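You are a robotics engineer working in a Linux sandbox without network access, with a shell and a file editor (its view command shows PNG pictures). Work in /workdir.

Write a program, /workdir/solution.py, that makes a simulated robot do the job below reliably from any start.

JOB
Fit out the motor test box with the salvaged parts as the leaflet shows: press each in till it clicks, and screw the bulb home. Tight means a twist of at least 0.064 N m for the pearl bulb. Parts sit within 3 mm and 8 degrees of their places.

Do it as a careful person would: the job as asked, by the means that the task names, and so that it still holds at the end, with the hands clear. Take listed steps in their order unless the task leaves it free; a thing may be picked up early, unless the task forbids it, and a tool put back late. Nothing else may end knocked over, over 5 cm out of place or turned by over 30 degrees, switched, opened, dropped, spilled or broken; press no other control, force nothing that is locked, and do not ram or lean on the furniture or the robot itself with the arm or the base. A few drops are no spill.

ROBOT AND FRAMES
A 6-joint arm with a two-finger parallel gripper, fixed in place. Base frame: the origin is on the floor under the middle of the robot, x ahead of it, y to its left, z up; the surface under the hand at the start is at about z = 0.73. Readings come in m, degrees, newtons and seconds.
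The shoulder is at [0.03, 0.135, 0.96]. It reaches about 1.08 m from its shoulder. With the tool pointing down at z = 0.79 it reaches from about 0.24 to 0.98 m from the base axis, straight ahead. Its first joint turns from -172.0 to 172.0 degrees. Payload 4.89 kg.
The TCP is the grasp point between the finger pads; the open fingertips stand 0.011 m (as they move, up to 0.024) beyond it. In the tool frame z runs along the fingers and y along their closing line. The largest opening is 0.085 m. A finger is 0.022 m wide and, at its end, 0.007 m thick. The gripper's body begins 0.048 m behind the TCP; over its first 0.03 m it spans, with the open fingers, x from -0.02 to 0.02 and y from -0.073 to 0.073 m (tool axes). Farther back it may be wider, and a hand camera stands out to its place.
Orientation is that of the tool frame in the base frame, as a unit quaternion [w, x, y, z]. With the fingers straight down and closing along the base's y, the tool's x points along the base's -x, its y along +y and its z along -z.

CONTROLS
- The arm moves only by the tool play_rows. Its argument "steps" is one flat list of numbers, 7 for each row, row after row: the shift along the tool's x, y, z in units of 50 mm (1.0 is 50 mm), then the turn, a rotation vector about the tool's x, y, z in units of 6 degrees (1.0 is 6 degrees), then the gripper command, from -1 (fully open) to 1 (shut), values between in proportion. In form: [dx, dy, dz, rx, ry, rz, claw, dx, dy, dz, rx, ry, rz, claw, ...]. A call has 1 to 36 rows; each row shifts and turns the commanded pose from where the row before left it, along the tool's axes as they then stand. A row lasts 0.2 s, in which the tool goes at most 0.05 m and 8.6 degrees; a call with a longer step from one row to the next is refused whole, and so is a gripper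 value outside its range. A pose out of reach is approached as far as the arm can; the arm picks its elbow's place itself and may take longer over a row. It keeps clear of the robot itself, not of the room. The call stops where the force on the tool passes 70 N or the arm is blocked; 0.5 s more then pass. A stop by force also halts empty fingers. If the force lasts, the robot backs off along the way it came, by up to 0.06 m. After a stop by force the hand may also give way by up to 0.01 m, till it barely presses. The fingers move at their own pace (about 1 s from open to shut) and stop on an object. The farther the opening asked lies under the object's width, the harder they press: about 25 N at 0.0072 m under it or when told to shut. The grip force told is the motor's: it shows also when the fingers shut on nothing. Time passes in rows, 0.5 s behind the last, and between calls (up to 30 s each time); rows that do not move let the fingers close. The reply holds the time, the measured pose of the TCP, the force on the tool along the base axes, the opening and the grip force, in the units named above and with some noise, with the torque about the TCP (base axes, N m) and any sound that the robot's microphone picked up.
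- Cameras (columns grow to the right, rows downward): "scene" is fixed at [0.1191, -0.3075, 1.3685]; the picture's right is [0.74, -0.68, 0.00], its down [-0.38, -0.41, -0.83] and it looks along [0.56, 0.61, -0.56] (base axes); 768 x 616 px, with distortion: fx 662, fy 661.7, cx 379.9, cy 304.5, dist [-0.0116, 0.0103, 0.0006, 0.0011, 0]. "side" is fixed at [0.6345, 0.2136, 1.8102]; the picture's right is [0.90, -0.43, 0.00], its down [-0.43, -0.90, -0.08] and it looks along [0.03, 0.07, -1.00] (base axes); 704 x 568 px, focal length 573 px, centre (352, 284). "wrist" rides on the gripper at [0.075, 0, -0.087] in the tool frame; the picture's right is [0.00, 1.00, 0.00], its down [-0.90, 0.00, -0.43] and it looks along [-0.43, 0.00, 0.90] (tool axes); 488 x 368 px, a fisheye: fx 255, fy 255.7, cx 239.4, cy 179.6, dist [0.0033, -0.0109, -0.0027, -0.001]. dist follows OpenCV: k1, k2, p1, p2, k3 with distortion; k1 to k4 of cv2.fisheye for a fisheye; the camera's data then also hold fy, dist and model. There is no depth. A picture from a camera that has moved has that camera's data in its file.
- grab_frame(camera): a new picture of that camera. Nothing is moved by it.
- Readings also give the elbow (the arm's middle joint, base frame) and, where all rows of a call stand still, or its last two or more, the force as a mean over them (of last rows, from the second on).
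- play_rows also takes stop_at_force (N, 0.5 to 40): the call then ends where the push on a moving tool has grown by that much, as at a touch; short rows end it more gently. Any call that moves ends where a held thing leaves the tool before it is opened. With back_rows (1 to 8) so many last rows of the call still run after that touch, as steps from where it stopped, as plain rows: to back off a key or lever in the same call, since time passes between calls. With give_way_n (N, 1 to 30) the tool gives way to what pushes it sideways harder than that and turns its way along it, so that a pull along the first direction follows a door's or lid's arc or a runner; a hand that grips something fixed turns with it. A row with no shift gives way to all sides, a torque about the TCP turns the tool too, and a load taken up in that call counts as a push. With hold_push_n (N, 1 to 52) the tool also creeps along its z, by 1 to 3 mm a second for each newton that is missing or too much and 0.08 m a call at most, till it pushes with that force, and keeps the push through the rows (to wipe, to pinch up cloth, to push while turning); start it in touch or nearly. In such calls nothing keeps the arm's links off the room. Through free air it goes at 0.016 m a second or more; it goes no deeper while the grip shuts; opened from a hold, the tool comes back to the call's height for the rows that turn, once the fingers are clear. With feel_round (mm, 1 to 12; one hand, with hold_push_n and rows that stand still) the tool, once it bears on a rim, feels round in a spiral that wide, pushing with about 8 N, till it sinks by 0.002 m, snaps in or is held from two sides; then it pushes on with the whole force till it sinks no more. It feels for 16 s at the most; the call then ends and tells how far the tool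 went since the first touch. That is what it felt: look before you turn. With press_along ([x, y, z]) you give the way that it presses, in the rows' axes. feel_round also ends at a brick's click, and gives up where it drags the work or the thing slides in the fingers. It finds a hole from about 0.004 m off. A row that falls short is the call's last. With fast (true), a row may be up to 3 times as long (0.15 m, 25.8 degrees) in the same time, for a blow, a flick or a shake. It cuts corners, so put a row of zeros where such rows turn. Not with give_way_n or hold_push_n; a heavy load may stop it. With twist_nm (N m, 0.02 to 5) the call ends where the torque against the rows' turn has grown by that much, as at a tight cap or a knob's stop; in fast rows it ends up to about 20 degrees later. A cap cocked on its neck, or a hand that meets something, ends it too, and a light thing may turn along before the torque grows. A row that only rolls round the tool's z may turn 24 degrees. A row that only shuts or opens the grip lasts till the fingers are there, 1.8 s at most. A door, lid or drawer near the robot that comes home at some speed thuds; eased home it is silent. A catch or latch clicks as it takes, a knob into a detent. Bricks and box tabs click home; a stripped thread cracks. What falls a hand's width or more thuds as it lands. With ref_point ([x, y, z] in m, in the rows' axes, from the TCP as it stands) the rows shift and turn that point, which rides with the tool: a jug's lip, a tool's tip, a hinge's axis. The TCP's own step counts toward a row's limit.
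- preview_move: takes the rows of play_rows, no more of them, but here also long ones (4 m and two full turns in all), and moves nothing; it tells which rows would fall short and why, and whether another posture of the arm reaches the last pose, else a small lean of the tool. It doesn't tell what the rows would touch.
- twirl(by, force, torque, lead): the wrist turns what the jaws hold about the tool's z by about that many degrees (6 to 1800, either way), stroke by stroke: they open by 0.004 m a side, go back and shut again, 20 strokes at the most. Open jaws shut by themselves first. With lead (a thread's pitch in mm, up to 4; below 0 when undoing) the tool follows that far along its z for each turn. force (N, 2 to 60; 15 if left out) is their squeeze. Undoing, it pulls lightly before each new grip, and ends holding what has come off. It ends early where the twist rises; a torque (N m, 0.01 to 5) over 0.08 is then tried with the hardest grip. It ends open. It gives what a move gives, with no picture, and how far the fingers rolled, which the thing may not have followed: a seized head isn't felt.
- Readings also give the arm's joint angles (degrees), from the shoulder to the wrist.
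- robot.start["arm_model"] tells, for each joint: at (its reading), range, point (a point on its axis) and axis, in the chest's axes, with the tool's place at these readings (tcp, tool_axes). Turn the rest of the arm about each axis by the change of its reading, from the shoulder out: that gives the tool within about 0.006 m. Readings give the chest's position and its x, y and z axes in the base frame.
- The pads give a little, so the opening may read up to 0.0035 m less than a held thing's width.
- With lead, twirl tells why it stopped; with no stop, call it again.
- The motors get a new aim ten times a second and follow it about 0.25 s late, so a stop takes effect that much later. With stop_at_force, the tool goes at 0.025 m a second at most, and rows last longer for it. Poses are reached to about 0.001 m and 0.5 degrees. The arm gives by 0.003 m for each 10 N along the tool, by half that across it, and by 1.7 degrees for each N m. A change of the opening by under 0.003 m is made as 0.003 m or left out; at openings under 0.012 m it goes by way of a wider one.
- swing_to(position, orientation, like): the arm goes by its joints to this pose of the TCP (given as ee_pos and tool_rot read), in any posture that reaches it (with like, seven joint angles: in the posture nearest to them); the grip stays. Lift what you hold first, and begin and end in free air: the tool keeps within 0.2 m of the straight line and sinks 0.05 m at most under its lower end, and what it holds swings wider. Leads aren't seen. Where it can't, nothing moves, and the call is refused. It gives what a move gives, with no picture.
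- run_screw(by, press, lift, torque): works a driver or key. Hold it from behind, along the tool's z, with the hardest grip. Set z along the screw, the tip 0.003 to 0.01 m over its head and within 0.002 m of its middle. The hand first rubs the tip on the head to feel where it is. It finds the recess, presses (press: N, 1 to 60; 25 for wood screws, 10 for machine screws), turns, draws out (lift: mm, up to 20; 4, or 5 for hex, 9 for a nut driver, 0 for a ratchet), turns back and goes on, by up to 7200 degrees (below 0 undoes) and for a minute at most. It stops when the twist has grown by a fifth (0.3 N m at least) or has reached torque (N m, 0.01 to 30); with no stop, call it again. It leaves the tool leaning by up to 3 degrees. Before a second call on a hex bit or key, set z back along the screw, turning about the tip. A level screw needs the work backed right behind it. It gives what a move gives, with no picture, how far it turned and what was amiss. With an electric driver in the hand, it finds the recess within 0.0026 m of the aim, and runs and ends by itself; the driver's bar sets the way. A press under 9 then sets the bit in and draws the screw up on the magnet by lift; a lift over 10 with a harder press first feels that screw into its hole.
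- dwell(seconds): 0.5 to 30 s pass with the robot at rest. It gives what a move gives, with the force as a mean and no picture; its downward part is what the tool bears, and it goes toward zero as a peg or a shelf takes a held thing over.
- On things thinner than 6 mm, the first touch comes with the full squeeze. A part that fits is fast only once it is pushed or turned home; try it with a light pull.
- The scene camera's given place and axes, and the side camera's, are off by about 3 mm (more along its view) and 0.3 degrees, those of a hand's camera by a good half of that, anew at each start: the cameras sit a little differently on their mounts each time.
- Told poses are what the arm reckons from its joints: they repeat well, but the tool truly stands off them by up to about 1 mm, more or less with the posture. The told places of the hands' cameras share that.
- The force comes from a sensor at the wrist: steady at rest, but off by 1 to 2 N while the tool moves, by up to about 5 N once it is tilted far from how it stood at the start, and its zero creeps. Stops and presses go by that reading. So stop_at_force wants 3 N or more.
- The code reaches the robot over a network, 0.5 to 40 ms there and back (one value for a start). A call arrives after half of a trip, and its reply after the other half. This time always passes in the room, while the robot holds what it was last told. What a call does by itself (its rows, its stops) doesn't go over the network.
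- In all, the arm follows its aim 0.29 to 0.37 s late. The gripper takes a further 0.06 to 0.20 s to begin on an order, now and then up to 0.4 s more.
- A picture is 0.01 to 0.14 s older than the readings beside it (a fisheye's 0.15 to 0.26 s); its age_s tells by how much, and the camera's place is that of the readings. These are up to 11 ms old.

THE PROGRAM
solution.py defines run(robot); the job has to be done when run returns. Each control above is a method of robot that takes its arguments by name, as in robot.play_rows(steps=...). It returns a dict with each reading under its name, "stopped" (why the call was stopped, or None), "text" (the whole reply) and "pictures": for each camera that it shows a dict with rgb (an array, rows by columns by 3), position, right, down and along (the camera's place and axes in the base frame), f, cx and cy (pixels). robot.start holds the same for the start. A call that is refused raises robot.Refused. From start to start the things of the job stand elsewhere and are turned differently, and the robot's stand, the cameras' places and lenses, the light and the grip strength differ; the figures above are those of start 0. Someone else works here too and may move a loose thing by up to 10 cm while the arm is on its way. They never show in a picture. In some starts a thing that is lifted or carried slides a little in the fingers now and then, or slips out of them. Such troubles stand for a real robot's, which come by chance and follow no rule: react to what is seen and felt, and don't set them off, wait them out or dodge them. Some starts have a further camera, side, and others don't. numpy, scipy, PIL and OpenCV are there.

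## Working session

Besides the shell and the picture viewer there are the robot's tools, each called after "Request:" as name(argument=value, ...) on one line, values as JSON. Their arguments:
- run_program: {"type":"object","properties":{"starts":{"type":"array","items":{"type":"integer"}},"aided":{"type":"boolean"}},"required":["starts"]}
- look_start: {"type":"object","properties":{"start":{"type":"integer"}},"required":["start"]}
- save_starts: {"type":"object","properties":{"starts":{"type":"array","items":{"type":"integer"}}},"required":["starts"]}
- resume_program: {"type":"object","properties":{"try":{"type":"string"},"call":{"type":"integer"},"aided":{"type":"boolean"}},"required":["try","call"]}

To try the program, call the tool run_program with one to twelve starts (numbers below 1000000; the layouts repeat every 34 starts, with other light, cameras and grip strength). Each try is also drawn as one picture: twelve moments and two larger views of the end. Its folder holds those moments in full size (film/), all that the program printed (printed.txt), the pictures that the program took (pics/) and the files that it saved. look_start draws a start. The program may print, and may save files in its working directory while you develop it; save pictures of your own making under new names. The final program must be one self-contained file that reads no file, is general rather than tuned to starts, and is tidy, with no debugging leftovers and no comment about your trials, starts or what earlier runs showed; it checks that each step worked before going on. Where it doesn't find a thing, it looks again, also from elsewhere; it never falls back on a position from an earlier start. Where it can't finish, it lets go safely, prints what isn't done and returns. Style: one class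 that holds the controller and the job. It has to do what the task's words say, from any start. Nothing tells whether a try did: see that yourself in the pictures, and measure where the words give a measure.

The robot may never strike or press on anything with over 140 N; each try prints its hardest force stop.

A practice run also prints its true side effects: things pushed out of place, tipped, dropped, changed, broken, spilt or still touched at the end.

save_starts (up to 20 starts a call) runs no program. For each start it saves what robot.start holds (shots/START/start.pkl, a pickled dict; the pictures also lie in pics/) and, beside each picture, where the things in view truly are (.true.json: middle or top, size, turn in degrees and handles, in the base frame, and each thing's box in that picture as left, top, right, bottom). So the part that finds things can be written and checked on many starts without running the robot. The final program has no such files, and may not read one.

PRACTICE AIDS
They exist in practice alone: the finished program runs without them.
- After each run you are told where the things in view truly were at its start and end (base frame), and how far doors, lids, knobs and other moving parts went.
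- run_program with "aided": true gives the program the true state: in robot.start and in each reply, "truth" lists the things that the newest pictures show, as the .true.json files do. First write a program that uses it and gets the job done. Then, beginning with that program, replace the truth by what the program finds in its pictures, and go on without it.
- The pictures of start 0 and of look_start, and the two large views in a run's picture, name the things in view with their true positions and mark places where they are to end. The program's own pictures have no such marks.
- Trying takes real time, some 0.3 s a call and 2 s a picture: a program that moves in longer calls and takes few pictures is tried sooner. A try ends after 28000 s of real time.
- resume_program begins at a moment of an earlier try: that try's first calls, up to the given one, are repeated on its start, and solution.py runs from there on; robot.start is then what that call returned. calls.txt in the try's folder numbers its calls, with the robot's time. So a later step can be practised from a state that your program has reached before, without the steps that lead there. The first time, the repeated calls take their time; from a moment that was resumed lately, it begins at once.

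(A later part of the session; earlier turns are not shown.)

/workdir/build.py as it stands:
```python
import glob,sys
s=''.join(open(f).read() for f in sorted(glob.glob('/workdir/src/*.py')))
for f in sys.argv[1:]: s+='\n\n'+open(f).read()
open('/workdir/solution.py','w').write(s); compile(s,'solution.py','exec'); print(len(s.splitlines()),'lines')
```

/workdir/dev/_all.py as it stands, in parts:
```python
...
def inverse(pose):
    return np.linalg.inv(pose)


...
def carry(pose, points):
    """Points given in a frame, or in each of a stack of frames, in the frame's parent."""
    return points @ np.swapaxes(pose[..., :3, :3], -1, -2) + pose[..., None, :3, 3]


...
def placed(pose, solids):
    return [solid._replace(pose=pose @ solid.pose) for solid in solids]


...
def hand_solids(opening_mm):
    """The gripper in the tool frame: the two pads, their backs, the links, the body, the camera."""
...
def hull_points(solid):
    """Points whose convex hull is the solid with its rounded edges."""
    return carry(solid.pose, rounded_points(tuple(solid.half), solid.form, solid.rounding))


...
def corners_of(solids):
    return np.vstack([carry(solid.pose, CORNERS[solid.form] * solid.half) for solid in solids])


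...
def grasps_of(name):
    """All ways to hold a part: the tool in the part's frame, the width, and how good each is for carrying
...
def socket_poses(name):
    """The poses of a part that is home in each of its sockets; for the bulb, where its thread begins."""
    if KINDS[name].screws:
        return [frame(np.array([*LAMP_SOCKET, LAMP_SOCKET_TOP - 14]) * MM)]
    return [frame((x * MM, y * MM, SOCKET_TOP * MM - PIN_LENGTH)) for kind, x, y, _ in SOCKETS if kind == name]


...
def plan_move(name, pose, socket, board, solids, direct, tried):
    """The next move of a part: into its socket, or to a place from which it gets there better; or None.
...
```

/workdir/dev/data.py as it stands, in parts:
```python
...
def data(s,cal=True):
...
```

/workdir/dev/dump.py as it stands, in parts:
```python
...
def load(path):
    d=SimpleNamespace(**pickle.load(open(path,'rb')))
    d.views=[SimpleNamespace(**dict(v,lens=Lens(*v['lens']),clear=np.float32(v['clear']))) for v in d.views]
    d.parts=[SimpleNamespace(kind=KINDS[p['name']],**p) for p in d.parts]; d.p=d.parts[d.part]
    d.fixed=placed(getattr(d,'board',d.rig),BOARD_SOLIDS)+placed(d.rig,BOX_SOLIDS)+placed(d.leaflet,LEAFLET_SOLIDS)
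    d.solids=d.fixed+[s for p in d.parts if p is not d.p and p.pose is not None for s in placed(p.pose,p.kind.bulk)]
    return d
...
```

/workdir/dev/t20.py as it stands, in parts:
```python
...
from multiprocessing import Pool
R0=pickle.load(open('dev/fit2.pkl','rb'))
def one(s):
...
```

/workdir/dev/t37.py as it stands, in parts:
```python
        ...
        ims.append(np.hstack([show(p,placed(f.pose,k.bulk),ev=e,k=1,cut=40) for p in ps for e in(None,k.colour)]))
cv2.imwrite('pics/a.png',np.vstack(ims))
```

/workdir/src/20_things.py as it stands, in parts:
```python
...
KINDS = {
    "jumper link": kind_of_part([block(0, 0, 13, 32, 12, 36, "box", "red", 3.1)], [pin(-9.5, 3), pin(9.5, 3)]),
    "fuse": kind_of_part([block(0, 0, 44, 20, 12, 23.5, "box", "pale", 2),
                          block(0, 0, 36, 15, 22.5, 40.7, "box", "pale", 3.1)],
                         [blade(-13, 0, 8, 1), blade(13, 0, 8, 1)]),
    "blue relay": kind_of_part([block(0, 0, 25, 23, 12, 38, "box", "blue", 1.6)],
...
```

```bash
cd /workdir && export OMP_NUM_THREADS=1 OPENBLAS_NUM_THREADS=1 && cat > dev/t39.py <<'E'
from data import *
R0=pickle.load(open('dev/fit2.pkl','rb')); ims=[]
def draw(name,m,txt):
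    k=KINDS[name]; im=np.full((260,260,3),255,np.uint8); G=inverse(m.grasp.astype(float))
    f=lambda P:np.int32(P[:,[0,2]]*3000+(130,90))
    for s in k.bulk: cv2.polylines(im,[cv2.convexHull(f(carry(G,hull_points(s))))],True,(0,0,0))
    cv2.polylines(im,[cv2.convexHull(f(corners_of(hand_solids(round(m.width*1000))[:1])))],True,(0,0,255))
    for st,c in((m.source,(0,160,0)),(m.target,(255,0,0))):
        u=(G@inverse(st.pose))[:3,2]; cv2.arrowedLine(im,(30,230),(int(30+25*u[0]),int(230+25*u[2])),c)
    cv2.putText(im,txt,(3,12),0,.4,(0,0,0)); return im
for s in map(int,sys.argv[1:]):
    d=data(s); rs=[dict(r) for r in R0 if r['s']==s]
    for name in list(KINDS)[:2]:
        for r,sock in zip([r for r in rs if r['kind']==name],d.rig@socket_poses(name)):
            for step in range(4):
                sol=d.fixed+[x for o in rs if o is not r for x in placed(o['pose'],KINDS[o['kind']].bulk)]
                m=plan_move(name,r["pose"],sock,d.rig,sol,True,[]); r['pose']=m.target.pose
                ims.append(draw(name,m,'%d %s w%.0f %.1f e %.1f %.1f'%(s,m.target.role,m.width*1000,m.worth,*[st.ease[np.abs(grasps_of(name).tools-m.grasp).sum((1,2)).argmin()] for st in(m.source,m.target)])))
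                if m.target.role=='socket': break
            r['pose']=sock
ims+=[ims[0]*0]*(-len(ims)%5)
cv2.imwrite('pics/a.png',np.vstack([np.hstack(ims[i:i+5]) for i in range(0,len(ims),5)]))
E
python3 dev/t39.py 3 32 14
```

```text
(no output)
```

View /workdir/pics/a.png

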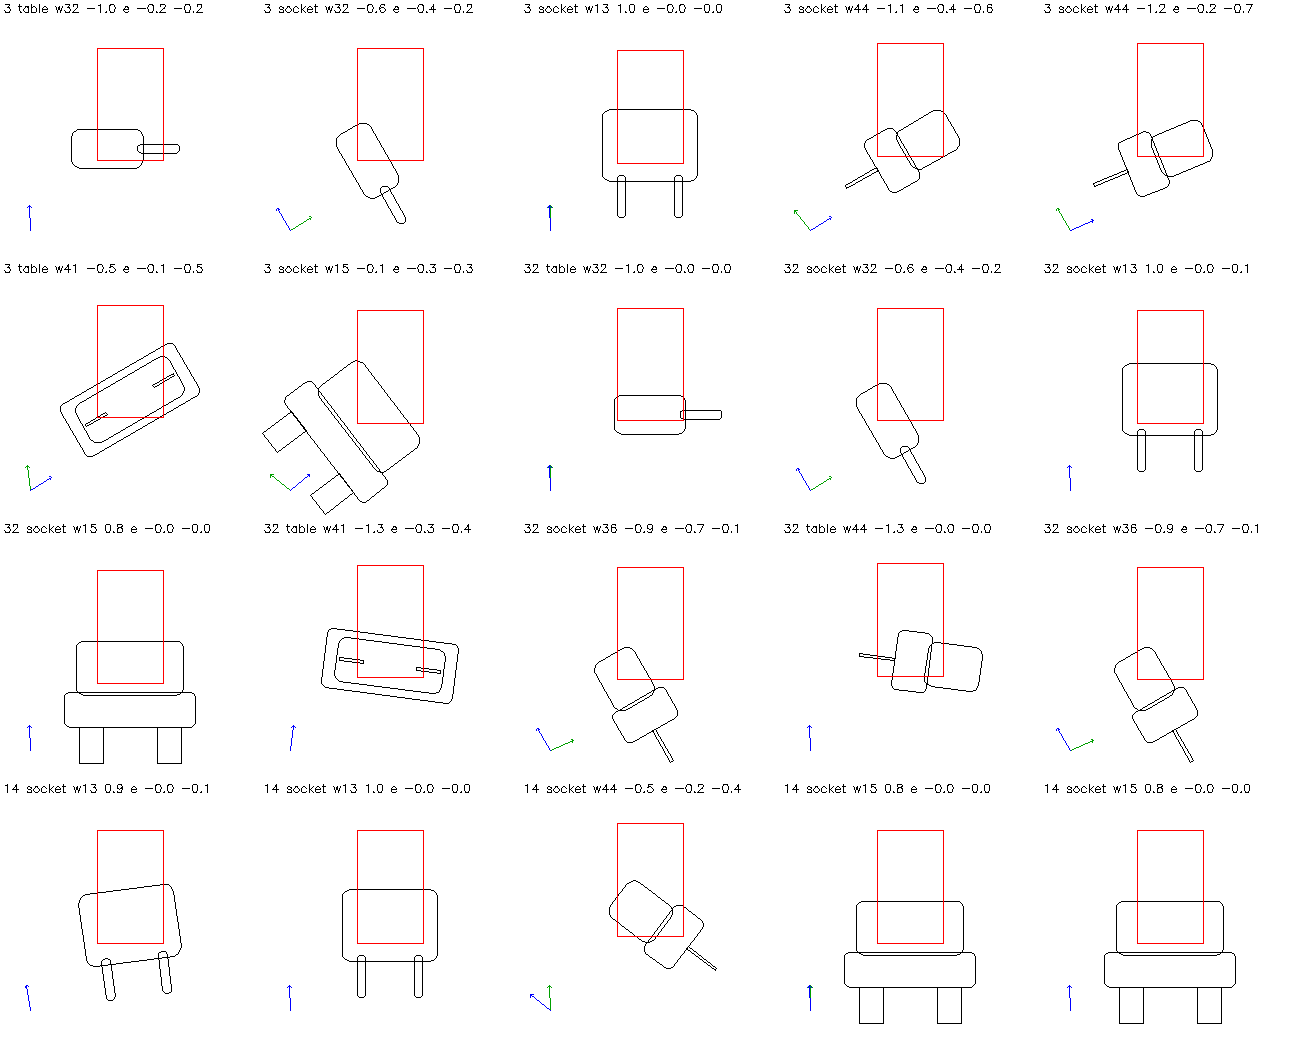

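```bash
cd /workdir && python3 build.py dev/h_log.py && df -h /workdir | tail -1; du -sh runs
```

```text
1863 lines
/dev/vda        252G   12G   70G  14% /
8.9G	runs
```

Request:
run_program(starts=[22,32,34,35,3,45,47,55,58,59,60,67], aided=true)

```text
start 22: the program ran to its end; ended at 722 s after 316 calls; force stops 0; side effects: none; picture: runs/023_start22/film.png
truly, at the start (base frame, m): porcelain fuse middle [0.638, 0.165, 0.764], turned 167.0 degrees; porcelain fuse middle [0.48, 0.665, 0.752], turned 101.0 degrees; porcelain fuse middle [0.815, 0.017, 0.752], turned 37.0 degrees; black relay middle [0.66, 0.585, 0.764], turned -90.0 degrees; blue relay middle [0.799, 0.118, 0.761], turned 43.0 degrees; grey capacitor middle [0.818, 0.688, 0.764], turned -112.0 degrees; yellow capacitor middle [0.75, 0.155, 0.772], turned 0.0 degrees; green pilot light middle [0.539, 0.367, 0.765], turned -119.0 degrees; red jumper link middle [0.634, 0.689, 0.76], turned 23.0 degrees; red jumper link middle [0.58, 0.188, 0.76], turned -10.0 degrees; pearl bulb middle [0.75, 0.585, 0.778], turned -90.0 degrees
truly, at the end (base frame, m): porcelain fuse middle [0.665, 0.436, 0.799], turned 90.0 degrees; porcelain fuse middle [0.665, 0.492, 0.799], turned -90.0 degrees; porcelain fuse middle [0.665, 0.38, 0.799], turned 90.0 degrees; black relay middle [0.665, 0.315, 0.799], turned -90.0 degrees; blue relay middle [0.665, 0.248, 0.798], turned -90.0 degrees; grey capacitor middle [0.732, 0.39, 0.813], turned -91.0 degrees; yellow capacitor middle [0.732, 0.316, 0.807], turned -90.0 degrees; green pilot light middle [0.732, 0.249, 0.802], turned -90.0 degrees; red jumper link middle [0.602, 0.282, 0.797], turned -90.0 degrees; red jumper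 link middle [0.602, 0.464, 0.797], turned -90.0 degrees; pearl bulb middle [0.732, 0.476, 0.82], turned -88.0 degrees; motor test box middle [0.67, 0.37, 0.773], turned -90.0 degrees; fittings board middle [0.66, 0.37, 0.745], turned -90.0 degrees; leaflet middle [0.923, 0.412, 0.863], turned -89.0 degrees
All parts are home and the bulb is tight.
sim 722 real 883 cpu 86 mem 313

start 32: the program ran to its end; ended at 983 s after 425 calls; force stops 0; side effects: none; picture: runs/023_start32/film.png
truly, at the start (base frame, m): porcelain fuse middle [0.572, 0.156, 0.765], turned -90.0 degrees; porcelain fuse middle [0.564, 0.595, 0.752], turned 61.0 degrees; porcelain fuse middle [0.736, -0.009, 0.74], turned -32.0 degrees; black relay middle [0.61, 0.585, 0.764], turned -90.0 degrees; blue relay middle [0.595, 0.108, 0.761], turned 99.0 degrees; grey capacitor middle [0.771, 0.744, 0.747], turned -15.0 degrees; yellow capacitor middle [0.747, 0.175, 0.77], turned 134.0 degrees; green pilot light middle [0.43, 0.595, 0.753], turned 90.0 degrees; red jumper link middle [0.566, 0.72, 0.736], turned 31.0 degrees; red jumper link middle [0.551, 0.053, 0.76], turned -143.0 degrees; pearl bulb middle [0.7, 0.585, 0.778], turned -90.0 degrees; motor test box middle [0.62, 0.37, 0.773], turned -90.0 degrees; fittings board middle [0.61, 0.37, 0.745], turned -90.0 degrees; leaflet middle [0.881, 0.395, 0.863], turned -90.0 degrees
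truly, at the end (base frame, m): porcelain fuse middle [0.615, 0.38, 0.799], turned -90.0 degrees; porcelain fuse middle [0.615, 0.436, 0.8], turned 90.0 degrees; porcelain fuse middle [0.615, 0.492, 0.8], turned 90.0 degrees; black relay middle [0.614, 0.315, 0.799], turned -90.0 degrees; blue relay middle [0.614, 0.248, 0.798], turned -90.0 degrees; grey capacitor middle [0.682, 0.39, 0.813], turned 90.0 degrees; yellow capacitor middle [0.681, 0.315, 0.807], turned 91.0 degrees; green pilot light middle [0.681, 0.248, 0.802], turned 90.0 degrees; red jumper link middle [0.552, 0.465, 0.797], turned -90.0 degrees; red jumper link middle [0.551, 0.283, 0.797], turned 90.0 degrees; pearl bulb middle [0.682, 0.475, 0.82], turned -86.0 degrees; motor test box middle [0.619, 0.37, 0.773], turned -90.0 degrees; fittings board middle [0.609, 0.37, 0.745], turned -90.0 degrees; leaflet middle [0.881, 0.395, 0.863], turned -90.0 degrees
All parts are home and the bulb is tight.
sim 983 real 1111 cpu 106 mem 304

start 34: the program ran to its end; ended at 1038 s after 453 calls; force stops 0; side effects: none; picture: runs/023_start34/film.png
truly, at the start (base frame, m): porcelain fuse middle [0.817, 0.063, 0.741], turned -3.0 degrees; porcelain fuse middle [0.479, 0.614, 0.752], turned -130.0 degrees; porcelain fuse middle [0.811, -0.037, 0.75], turned 12.0 degrees; black relay middle [0.707, 0.474, 0.756], turned 25.0 degrees; blue relay middle [0.742, -0.085, 0.742], turned -4.0 degrees; grey capacitor middle [0.705, 0.574, 0.776], turned -144.0 degrees; yellow capacitor middle [0.679, 0.089, 0.768], turned 60.0 degrees; green pilot light middle [0.551, 0.532, 0.757], turned -9.0 degrees; red jumper link middle [0.635, 0.634, 0.736], turned 24.0 degrees; red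 jumper link middle [0.476, 0.07, 0.748], turned -57.0 degrees; pearl bulb middle [0.75, 0.485, 0.778], turned -90.0 degrees
truly, at the end (base frame, m): porcelain fuse middle [0.665, 0.336, 0.799], turned 90.0 degrees; porcelain fuse middle [0.665, 0.392, 0.799], turned 90.0 degrees; porcelain fuse middle [0.665, 0.28, 0.799], turned -90.0 degrees; black relay middle [0.665, 0.215, 0.799], turned -90.0 degrees; blue relay middle [0.665, 0.148, 0.798], turned -90.0 degrees; grey capacitor middle [0.732, 0.29, 0.813], turned 90.0 degrees; yellow capacitor middle [0.732, 0.215, 0.807], turned 91.0 degrees; green pilot light middle [0.732, 0.148, 0.802], turned 90.0 degrees; red jumper link middle [0.602, 0.364, 0.797], turned -90.0 degrees; red jumper link middle [0.602, 0.182, 0.797], turned -90.0 degrees; pearl bulb middle [0.732, 0.375, 0.82], turned -84.0 degrees; motor test box middle [0.67, 0.27, 0.773], turned -90.0 degrees; fittings board middle [0.66, 0.27, 0.745], turned -90.0 degrees; leaflet middle [0.928, 0.353, 0.863], turned -93.0 degrees
All parts are home and the bulb is tight.
sim 1038 real 1065 cpu 102 mem 298

start 35: the program ran to its end; ended at 1007 s after 454 calls; force stops 0; side effects: none; picture: runs/023_start35/film.png
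truly, at the start (base frame, m): porcelain fuse middle [0.66, -0.163, 0.752], turned -24.0 degrees; porcelain fuse middle [0.435, 0.283, 0.74], turned 176.0 degrees; porcelain fuse middle [0.645, -0.272, 0.75], turned 88.0 degrees; black relay middle [0.602, 0.26, 0.763], turned -115.0 degrees; blue relay middle [0.569, -0.228, 0.761], turned 14.0 degrees; grey capacitor middle [0.567, 0.408, 0.764], turned -143.0 degrees; yellow capacitor middle [0.7, -0.145, 0.772], turned 0.0 degrees; green pilot light middle [0.42, 0.251, 0.753], turned 57.0 degrees; red jumper link middle [0.797, 0.381, 0.736], turned -68.0 degrees; red jumper link middle [0.489, -0.018, 0.76], turned -80.0 degrees; pearl bulb middle [0.7, 0.285, 0.778], turned -90.0 degrees
truly, at the end (base frame, m): porcelain fuse middle [0.615, 0.136, 0.799], turned 90.0 degrees; porcelain fuse middle [0.615, 0.08, 0.8], turned -90.0 degrees; porcelain fuse middle [0.615, 0.192, 0.8], turned -90.0 degrees; black relay middle [0.615, 0.015, 0.799], turned -90.0 degrees; blue relay middle [0.615, -0.052, 0.798], turned -90.0 degrees; grey capacitor middle [0.682, 0.09, 0.813], turned -90.0 degrees; yellow capacitor middle [0.682, 0.015, 0.807], turned -91.0 degrees; green pilot light middle [0.682, -0.052, 0.802], turned 90.0 degrees; red jumper link middle [0.552, -0.018, 0.797], turned 91.0 degrees; red jumper link middle [0.552, 0.164, 0.797], turned 91.0 degrees; pearl bulb middle [0.682, 0.175, 0.82], turned -88.0 degrees; motor test box middle [0.62, 0.07, 0.773], turned -90.0 degrees; fittings board middle [0.61, 0.07, 0.745], turned -90.0 degrees; leaflet middle [0.875, 0.081, 0.863], turned -91.0 degrees
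jumper link: it slipped out of the fingers
fuse: it slipped out of the fingers
All parts are home and the bulb is tight.
sim 1007 real 1087 cpu 107 mem 314

start 3: the program ran to its end; ended at 790 s after 341 calls; force stops 0; side effects: none; picture: runs/023_start3/film.png
truly, at the start (base frame, m): porcelain fuse middle [0.562, 0.094, 0.752], turned 170.0 degrees; porcelain fuse middle [0.435, 0.502, 0.74], turned 3.0 degrees; porcelain fuse middle [0.766, 0.087, 0.748], turned -168.0 degrees; black relay middle [0.61, 0.535, 0.764], turned -90.0 degrees; blue relay middle [0.645, 0.041, 0.761], turned 119.0 degrees; grey capacitor middle [0.539, 0.57, 0.759], turned 90.0 degrees; yellow capacitor middle [0.7, 0.105, 0.772], turned 0.0 degrees; green pilot light middle [0.413, 0.355, 0.742], turned -67.0 degrees; red jumper link middle [0.656, 0.621, 0.748], turned 135.0 degrees; red jumper link middle [0.455, 0.116, 0.748], turned 92.0 degrees; pearl bulb middle [0.7, 0.535, 0.778], turned -90.0 degrees; motor test box middle [0.62, 0.32, 0.773], turned -90.0 degrees; fittings board middle [0.61, 0.32, 0.745], turned -90.0 degrees
truly, at the end (base frame, m): porcelain fuse middle [0.615, 0.386, 0.8], turned -90.0 degrees; porcelain fuse middle [0.615, 0.33, 0.8], turned -90.0 degrees; porcelain fuse middle [0.615, 0.442, 0.799], turned 90.0 degrees; black relay middle [0.615, 0.265, 0.799], turned -90.0 degrees; blue relay middle [0.615, 0.198, 0.798], turned -89.0 degrees; grey capacitor middle [0.682, 0.341, 0.813], turned 91.0 degrees; yellow capacitor middle [0.682, 0.266, 0.807], turned -90.0 degrees; green pilot light middle [0.682, 0.199, 0.802], turned -90.0 degrees; red jumper link middle [0.552, 0.414, 0.797], turned 90.0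 degrees; red jumper link middle [0.552, 0.232, 0.797], turned 90.0 degrees; pearl bulb middle [0.682, 0.426, 0.82], turned -89.0 degrees; motor test box middle [0.62, 0.32, 0.773], turned -90.0 degrees; fittings board middle [0.61, 0.32, 0.745], turned -90.0 degrees; leaflet middle [0.878, 0.291, 0.863], turned -88.0 degrees
All parts are home and the bulb is tight.
sim 790 real 917 cpu 84 mem 320

start 45: the program ran to its end; ended at 805 s after 370 calls; force stops 0; side effects: none; picture: runs/023_start45/film.png
truly, at the start (base frame, m): porcelain fuse middle [0.61, 0.155, 0.764], turned -90.0 degrees; porcelain fuse middle [0.541, 0.622, 0.752], turned 85.0 degrees; porcelain fuse middle [0.804, 0.079, 0.752], turned 79.0 degrees; black relay middle [0.61, 0.586, 0.764], turned 124.0 degrees; blue relay middle [0.669, 0.06, 0.762], turned -18.0 degrees; grey capacitor middle [0.761, 0.619, 0.757], turned -87.0 degrees; yellow capacitor middle [0.738, 0.15, 0.77], turned -15.0 degrees; green pilot light middle [0.355, 0.334, 0.742], turned -85.0 degrees; red jumper link middle [0.61, 0.625, 0.748], turned 18.0 degrees; red jumper link middle [0.485, 0.412, 0.76], turned 32.0 degrees; pearl bulb middle [0.7, 0.585, 0.778], turned -90.0 degrees
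truly, at the end (base frame, m): porcelain fuse middle [0.615, 0.436, 0.799], turned -90.0 degrees; porcelain fuse middle [0.615, 0.38, 0.8], turned 90.0 degrees; porcelain fuse middle [0.615, 0.492, 0.799], turned 90.0 degrees; black relay middle [0.615, 0.315, 0.799], turned -90.0 degrees; blue relay middle [0.615, 0.248, 0.798], turned -90.0 degrees; grey capacitor middle [0.682, 0.39, 0.813], turned -90.0 degrees; yellow capacitor middle [0.682, 0.315, 0.807], turned -91.0 degrees; green pilot light middle [0.682, 0.248, 0.802], turned -90.0 degrees; red jumper link middle [0.552, 0.282, 0.797], turned 90.0 degrees; red jumper link middle [0.552, 0.464, 0.797], turned -90.0 degrees; pearl bulb middle [0.682, 0.475, 0.82], turned -87.0 degrees; motor test box middle [0.62, 0.37, 0.773], turned -90.0 degrees; fittings board middle [0.61, 0.37, 0.745], turned -90.0 degrees; leaflet middle [0.888, 0.424, 0.863], turned -90.0 degrees
All parts are home and the bulb is tight.
sim 805 real 955 cpu 96 mem 316

start 47: the program ran to its end; ended at 932 s after 415 calls; force stops 0; side effects: none; picture: runs/023_start47/film.png
truly, at the start (base frame, m): porcelain fuse middle [0.739, 0.188, 0.752], turned -138.0 degrees; porcelain fuse middle [0.565, 0.581, 0.752], turned -27.0 degrees; porcelain fuse middle [0.828, 0.028, 0.74], turned -12.0 degrees; black relay middle [0.61, 0.585, 0.764], turned -90.0 degrees; blue relay middle [0.616, 0.11, 0.761], turned 98.0 degrees; grey capacitor middle [0.72, 0.706, 0.764], turned 155.0 degrees; yellow capacitor middle [0.75, 0.34, 0.77], turned 50.0 degrees; green pilot light middle [0.492, 0.453, 0.765], turned 151.0 degrees; red jumper link middle [0.579, 0.681, 0.76], turned 59.0 degrees; red jumper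 link middle [0.405, 0.312, 0.736], turned -141.0 degrees; pearl bulb middle [0.7, 0.585, 0.778], turned -90.0 degrees
truly, at the end (base frame, m): porcelain fuse middle [0.615, 0.38, 0.8], turned -90.0 degrees; porcelain fuse middle [0.615, 0.436, 0.8], turned 90.0 degrees; porcelain fuse middle [0.615, 0.492, 0.8], turned -90.0 degrees; black relay middle [0.615, 0.315, 0.799], turned -90.0 degrees; blue relay middle [0.615, 0.248, 0.798], turned -90.0 degrees; grey capacitor middle [0.682, 0.39, 0.813], turned 91.0 degrees; yellow capacitor middle [0.682, 0.315, 0.807], turned -89.0 degrees; green pilot light middle [0.682, 0.248, 0.802], turned 90.0 degrees; red jumper link middle [0.552, 0.282, 0.797], turned -90.0 degrees; red jumper link middle [0.552, 0.464, 0.797], turned 90.0 degrees; pearl bulb middle [0.682, 0.475, 0.82], turned -87.0 degrees; motor test box middle [0.62, 0.37, 0.773], turned -90.0 degrees; fittings board middle [0.61, 0.37, 0.745], turned -90.0 degrees; leaflet middle [0.88, 0.37, 0.863], turned -90.0 degrees
grey capacitor: it slipped out of the fingers
All parts are home and the bulb is tight.
sim 932 real 996 cpu 100 mem 308

start 55: the program ran to its end; ended at 819 s after 372 calls; force stops 0; side effects: none; picture: runs/023_start55/film.png
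truly, at the start (base frame, m): porcelain fuse middle [0.709, 0.056, 0.764], turned -90.0 degrees; porcelain fuse middle [0.657, 0.516, 0.752], turned -76.0 degrees; porcelain fuse middle [0.708, -0.122, 0.75], turned 7.0 degrees; black relay middle [0.666, 0.469, 0.762], turned 173.0 degrees; blue relay middle [0.739, -0.033, 0.761], turned -20.0 degrees; grey capacitor middle [0.751, 0.66, 0.747], turned 6.0 degrees; yellow capacitor middle [0.766, 0.072, 0.755], turned -132.0 degrees; green pilot light middle [0.591, 0.602, 0.753], turned -48.0 degrees; red jumper link middle [0.836, 0.608, 0.748], turned -139.0 degrees; red jumper link middle [0.638, 0.012, 0.76], turned 86.0 degrees; pearl bulb middle [0.8, 0.485, 0.778], turned -90.0 degrees; motor test box middle [0.72, 0.27, 0.773], turned -90.0 degrees; fittings board middle [0.71, 0.27, 0.745], turned -90.0 degrees
truly, at the end (base frame, m): porcelain fuse middle [0.715, 0.336, 0.799], turned -90.0 degrees; porcelain fuse middle [0.715, 0.28, 0.799], turned 90.0 degrees; porcelain fuse middle [0.715, 0.392, 0.799], turned -90.0 degrees; black relay middle [0.715, 0.215, 0.799], turned -90.0 degrees; blue relay middle [0.715, 0.148, 0.798], turned -90.0 degrees; grey capacitor middle [0.782, 0.29, 0.813], turned -89.0 degrees; yellow capacitor middle [0.782, 0.215, 0.807], turned 89.0 degrees; green pilot light middle [0.782, 0.149, 0.802], turned -90.0 degrees; red jumper link middle [0.652, 0.182, 0.797], turned 90.0 degrees; red jumper link middle [0.652, 0.364, 0.797], turned -90.0 degrees; pearl bulb middle [0.782, 0.375, 0.82], turned -88.0 degrees; motor test box middle [0.72, 0.27, 0.773], turned -90.0 degrees; fittings board middle [0.71, 0.27, 0.745], turned -90.0 degrees; leaflet middle [0.982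, 0.261, 0.863], turned -88.0 degrees
All parts are home and the bulb is tight.
sim 819 real 939 cpu 95 mem 297

start 58: the program ran to its end; ended at 867 s after 394 calls; force stops 0; side effects: none; picture: runs/023_start58/film.png
truly, at the start (base frame, m): porcelain fuse middle [0.662, 0.081, 0.752], turned -110.0 degrees; porcelain fuse middle [0.544, 0.497, 0.742], turned 5.0 degrees; porcelain fuse middle [0.721, -0.02, 0.764], turned -77.0 degrees; black relay middle [0.678, 0.479, 0.762], turned 169.0 degrees; blue relay middle [0.846, -0.106, 0.742], turned 0.0 degrees; grey capacitor middle [0.674, 0.535, 0.776], turned -158.0 degrees; yellow capacitor middle [0.866, 0.077, 0.751], turned -102.0 degrees; green pilot light middle [0.588, 0.434, 0.765], turned -179.0 degrees; red jumper link middle [0.751, 0.573, 0.748], turned -56.0 degrees; red jumper link middle [0.63, -0.004, 0.76], turned 95.0 degrees; pearl bulb middle [0.8, 0.485, 0.778], turned -90.0 degrees
truly, at the end (base frame, m): porcelain fuse middle [0.715, 0.336, 0.8], turned -90.0 degrees; porcelain fuse middle [0.715, 0.392, 0.8], turned 90.0 degrees; porcelain fuse middle [0.715, 0.28, 0.799], turned -90.0 degrees; black relay middle [0.715, 0.215, 0.799], turned -90.0 degrees; blue relay middle [0.715, 0.148, 0.798], turned -91.0 degrees; grey capacitor middle [0.782, 0.29, 0.813], turned 90.0 degrees; yellow capacitor middle [0.782, 0.215, 0.807], turned -91.0 degrees; green pilot light middle [0.782, 0.148, 0.802], turned 90.0 degrees; red jumper link middle [0.652, 0.364, 0.797], turned -89.0 degrees; red jumper link middle [0.652, 0.182, 0.797], turned -90.0 degrees; pearl bulb middle [0.782, 0.375, 0.82], turned -88.0 degrees; motor test box middle [0.72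, 0.27, 0.773], turned -90.0 degrees; fittings board middle [0.71, 0.27, 0.745], turned -90.0 degrees; leaflet middle [0.982, 0.277, 0.863], turned -89.0 degrees
jumper link: it slipped out of the fingers
All parts are home and the bulb is tight.
sim 867 real 1021 cpu 97 mem 312

start 59: the program ran to its end; ended at 835 s after 351 calls; force stops 0; side effects: none; picture: runs/023_start59/film.png
truly, at the start (base frame, m): porcelain fuse middle [0.677, 0.473, 0.743], turned -111.0 degrees; porcelain fuse middle [0.116, 0.532, 0.74], turned -116.0 degrees; porcelain fuse middle [0.722, 0.296, 0.752], turned -143.0 degrees; black relay middle [0.544, 0.616, 0.754], turned 47.0 degrees; blue relay middle [0.627, 0.271, 0.761], turned -154.0 degrees; grey capacitor middle [0.33, 0.824, 0.764], turned 73.0 degrees; yellow capacitor middle [0.599, 0.38, 0.755], turned -44.0 degrees; green pilot light middle [0.26, 0.505, 0.765], turned 160.0 degrees; red jumper link middle [0.267, 0.616, 0.76], turned -39.0 degrees; red jumper link middle [0.552, 0.235, 0.76], turned 46.0 degrees; pearl bulb middle [0.394, 0.713, 0.778], turned -81.0 degrees; motor test box middle [0.46, 0.488, 0.773], turned -45.0 degrees; fittings board middle [0.453, 0.481, 0.745], turned -45.0 degrees; leaflet middle [0.643, 0.672, 0.863], turned -45.0 degrees
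truly, at the end (base frame, m): porcelain fuse middle [0.37, 0.571, 0.8], turned 135.0 degrees; porcelain fuse middle [0.449, 0.492, 0.799], turned -45.0 degrees; porcelain fuse middle [0.41, 0.531, 0.8], turned -45.0 degrees; black relay middle [0.495, 0.445, 0.799], turned -45.0 degrees; blue relay middle [0.542, 0.398, 0.798], turned -45.0 degrees; grey capacitor middle [0.489, 0.546, 0.813], turned -45.0 degrees; yellow capacitor middle [0.542, 0.493, 0.807], turned 136.0 degrees; green pilot light middle [0.59, 0.445, 0.802], turned 135.0 degrees; red jumper link middle [0.345, 0.506, 0.797], turned -45.0 degrees; red jumper link middle [0.474, 0.378, 0.797], turned -45.0 degrees; pearl bulb middle [0.429, 0.606, 0.82], turned -36.0 degrees; motor test box middle [0.46, 0.488, 0.773], turned -45.0 degrees; fittings board middle [0.453, 0.481, 0.745], turned -45.0 degrees; leaflet middle [0.644, 0.672, 0.863], turned -45.0 degrees
All parts are home and the bulb is tight.
sim 835 real 973 cpu 105 mem 440

start 60: the program ran to its end; ended at 845 s after 390 calls; force stops 0; side effects: none; picture: runs/023_start60/film.png
truly, at the start (base frame, m): porcelain fuse middle [0.61, 0.055, 0.764], turned -90.0 degrees; porcelain fuse middle [0.41, 0.57, 0.74], turned -70.0 degrees; porcelain fuse middle [0.766, -0.061, 0.743], turned -27.0 degrees; black relay middle [0.557, 0.479, 0.756], turned -94.0 degrees; blue relay middle [0.654, -0.064, 0.749], turned 178.0 degrees; grey capacitor middle [0.745, 0.541, 0.776], turned 102.0 degrees; yellow capacitor middle [0.779, 0.272, 0.755], turned -91.0 degrees; green pilot light middle [0.399, 0.24, 0.742], turned 110.0 degrees; red jumper link middle [0.575, 0.627, 0.736], turned 4.0 degrees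; red jumper link middle [0.521, -0.027, 0.76], turned 19.0 degrees; pearl bulb middle [0.659, 0.475, 0.778], turned -1.0 degrees
truly, at the end (base frame, m): porcelain fuse middle [0.615, 0.336, 0.799], turned -90.0 degrees; porcelain fuse middle [0.615, 0.392, 0.8], turned -90.0 degrees; porcelain fuse middle [0.615, 0.28, 0.799], turned 90.0 degrees; black relay middle [0.616, 0.215, 0.799], turned -90.0 degrees; blue relay middle [0.615, 0.148, 0.798], turned -90.0 degrees; grey capacitor middle [0.682, 0.29, 0.813], turned 91.0 degrees; yellow capacitor middle [0.682, 0.215, 0.807], turned -88.0 degrees; green pilot light middle [0.682, 0.149, 0.802], turned -90.0 degrees; red jumper link middle [0.552, 0.182, 0.797], turned -90.0 degrees; red jumper link middle [0.552, 0.364, 0.797], turned -90.0 degrees; pearl bulb middle [0.682, 0.375, 0.82], turned -101.0 degrees; motor test box middle [0.62, 0.27, 0.773], turned -90.0 degrees; fittings board middle [0.61, 0.27, 0.745], turned -90.0 degrees; leaflet middle [0.88, 0.27, 0.863], turned -90.0 degrees
All parts are home and the bulb is tight.
sim 845 real 931 cpu 90 mem 305

start 67: the program ran to its end; ended at 813 s after 369 calls; force stops 0; side effects: none; picture: runs/023_start67/film.png
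truly, at the start (base frame, m): porcelain fuse middle [0.558, -0.229, 0.752], turned -68.0 degrees; porcelain fuse middle [0.488, 0.192, 0.755], turned 4.0 degrees; porcelain fuse middle [0.804, -0.337, 0.752], turned -94.0 degrees; black relay middle [0.61, 0.185, 0.764], turned -90.0 degrees; blue relay middle [0.653, -0.306, 0.761], turned -141.0 degrees; grey capacitor middle [0.808, 0.223, 0.747], turned 50.0 degrees; yellow capacitor middle [0.774, -0.2, 0.753], turned 91.0 degrees; green pilot light middle [0.488, 0.115, 0.765], turned 176.0 degrees; red jumper link middle [0.575, 0.241, 0.76], turned -135.0 degrees; red jumper link middle [0.473, -0.028, 0.76], turned 100.0 degrees; pearl bulb middle [0.7, 0.185, 0.778], turned -90.0 degrees; motor test box middle [0.62, -0.03, 0.773], turned -90.0 degrees; fittings board middle [0.61, -0.03, 0.745], turned -90.0 degrees; leaflet middle [0.88, -0.03, 0.863], turned -90.0 degrees
truly, at the end (base frame, m): porcelain fuse middle [0.615, 0.036, 0.8], turned -90.0 degrees; porcelain fuse middle [0.615, -0.02, 0.8], turned -90.0 degrees; porcelain fuse middle [0.615, 0.092, 0.8], turned -90.0 degrees; black relay middle [0.615, -0.085, 0.799], turned -90.0 degrees; blue relay middle [0.615, -0.152, 0.798], turned -90.0 degrees; grey capacitor middle [0.682, -0.009, 0.813], turned 90.0 degrees; yellow capacitor middle [0.682, -0.085, 0.807], turned -91.0 degrees; green pilot light middle [0.682, -0.151, 0.802], turned 90.0 degrees; red jumper link middle [0.552, 0.064, 0.797], turned -90.0 degrees; red jumper link middle [0.552, -0.118, 0.797], turned 90.0 degrees; pearl bulb middle [0.682, 0.075, 0.82], turned -89.0 degrees; motor test box middle [0.62, -0.03, 0.773], turned -90.0 degrees; fittings board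 middle [0.61, -0.03, 0.745], turned -90.0 degrees; leaflet middle [0.88, -0.03, 0.863], turned -90.0 degrees
grey capacitor: the fingers met something
All parts are home and the bulb is tight.
sim 813 real 921 cpu 98 mem 315
```

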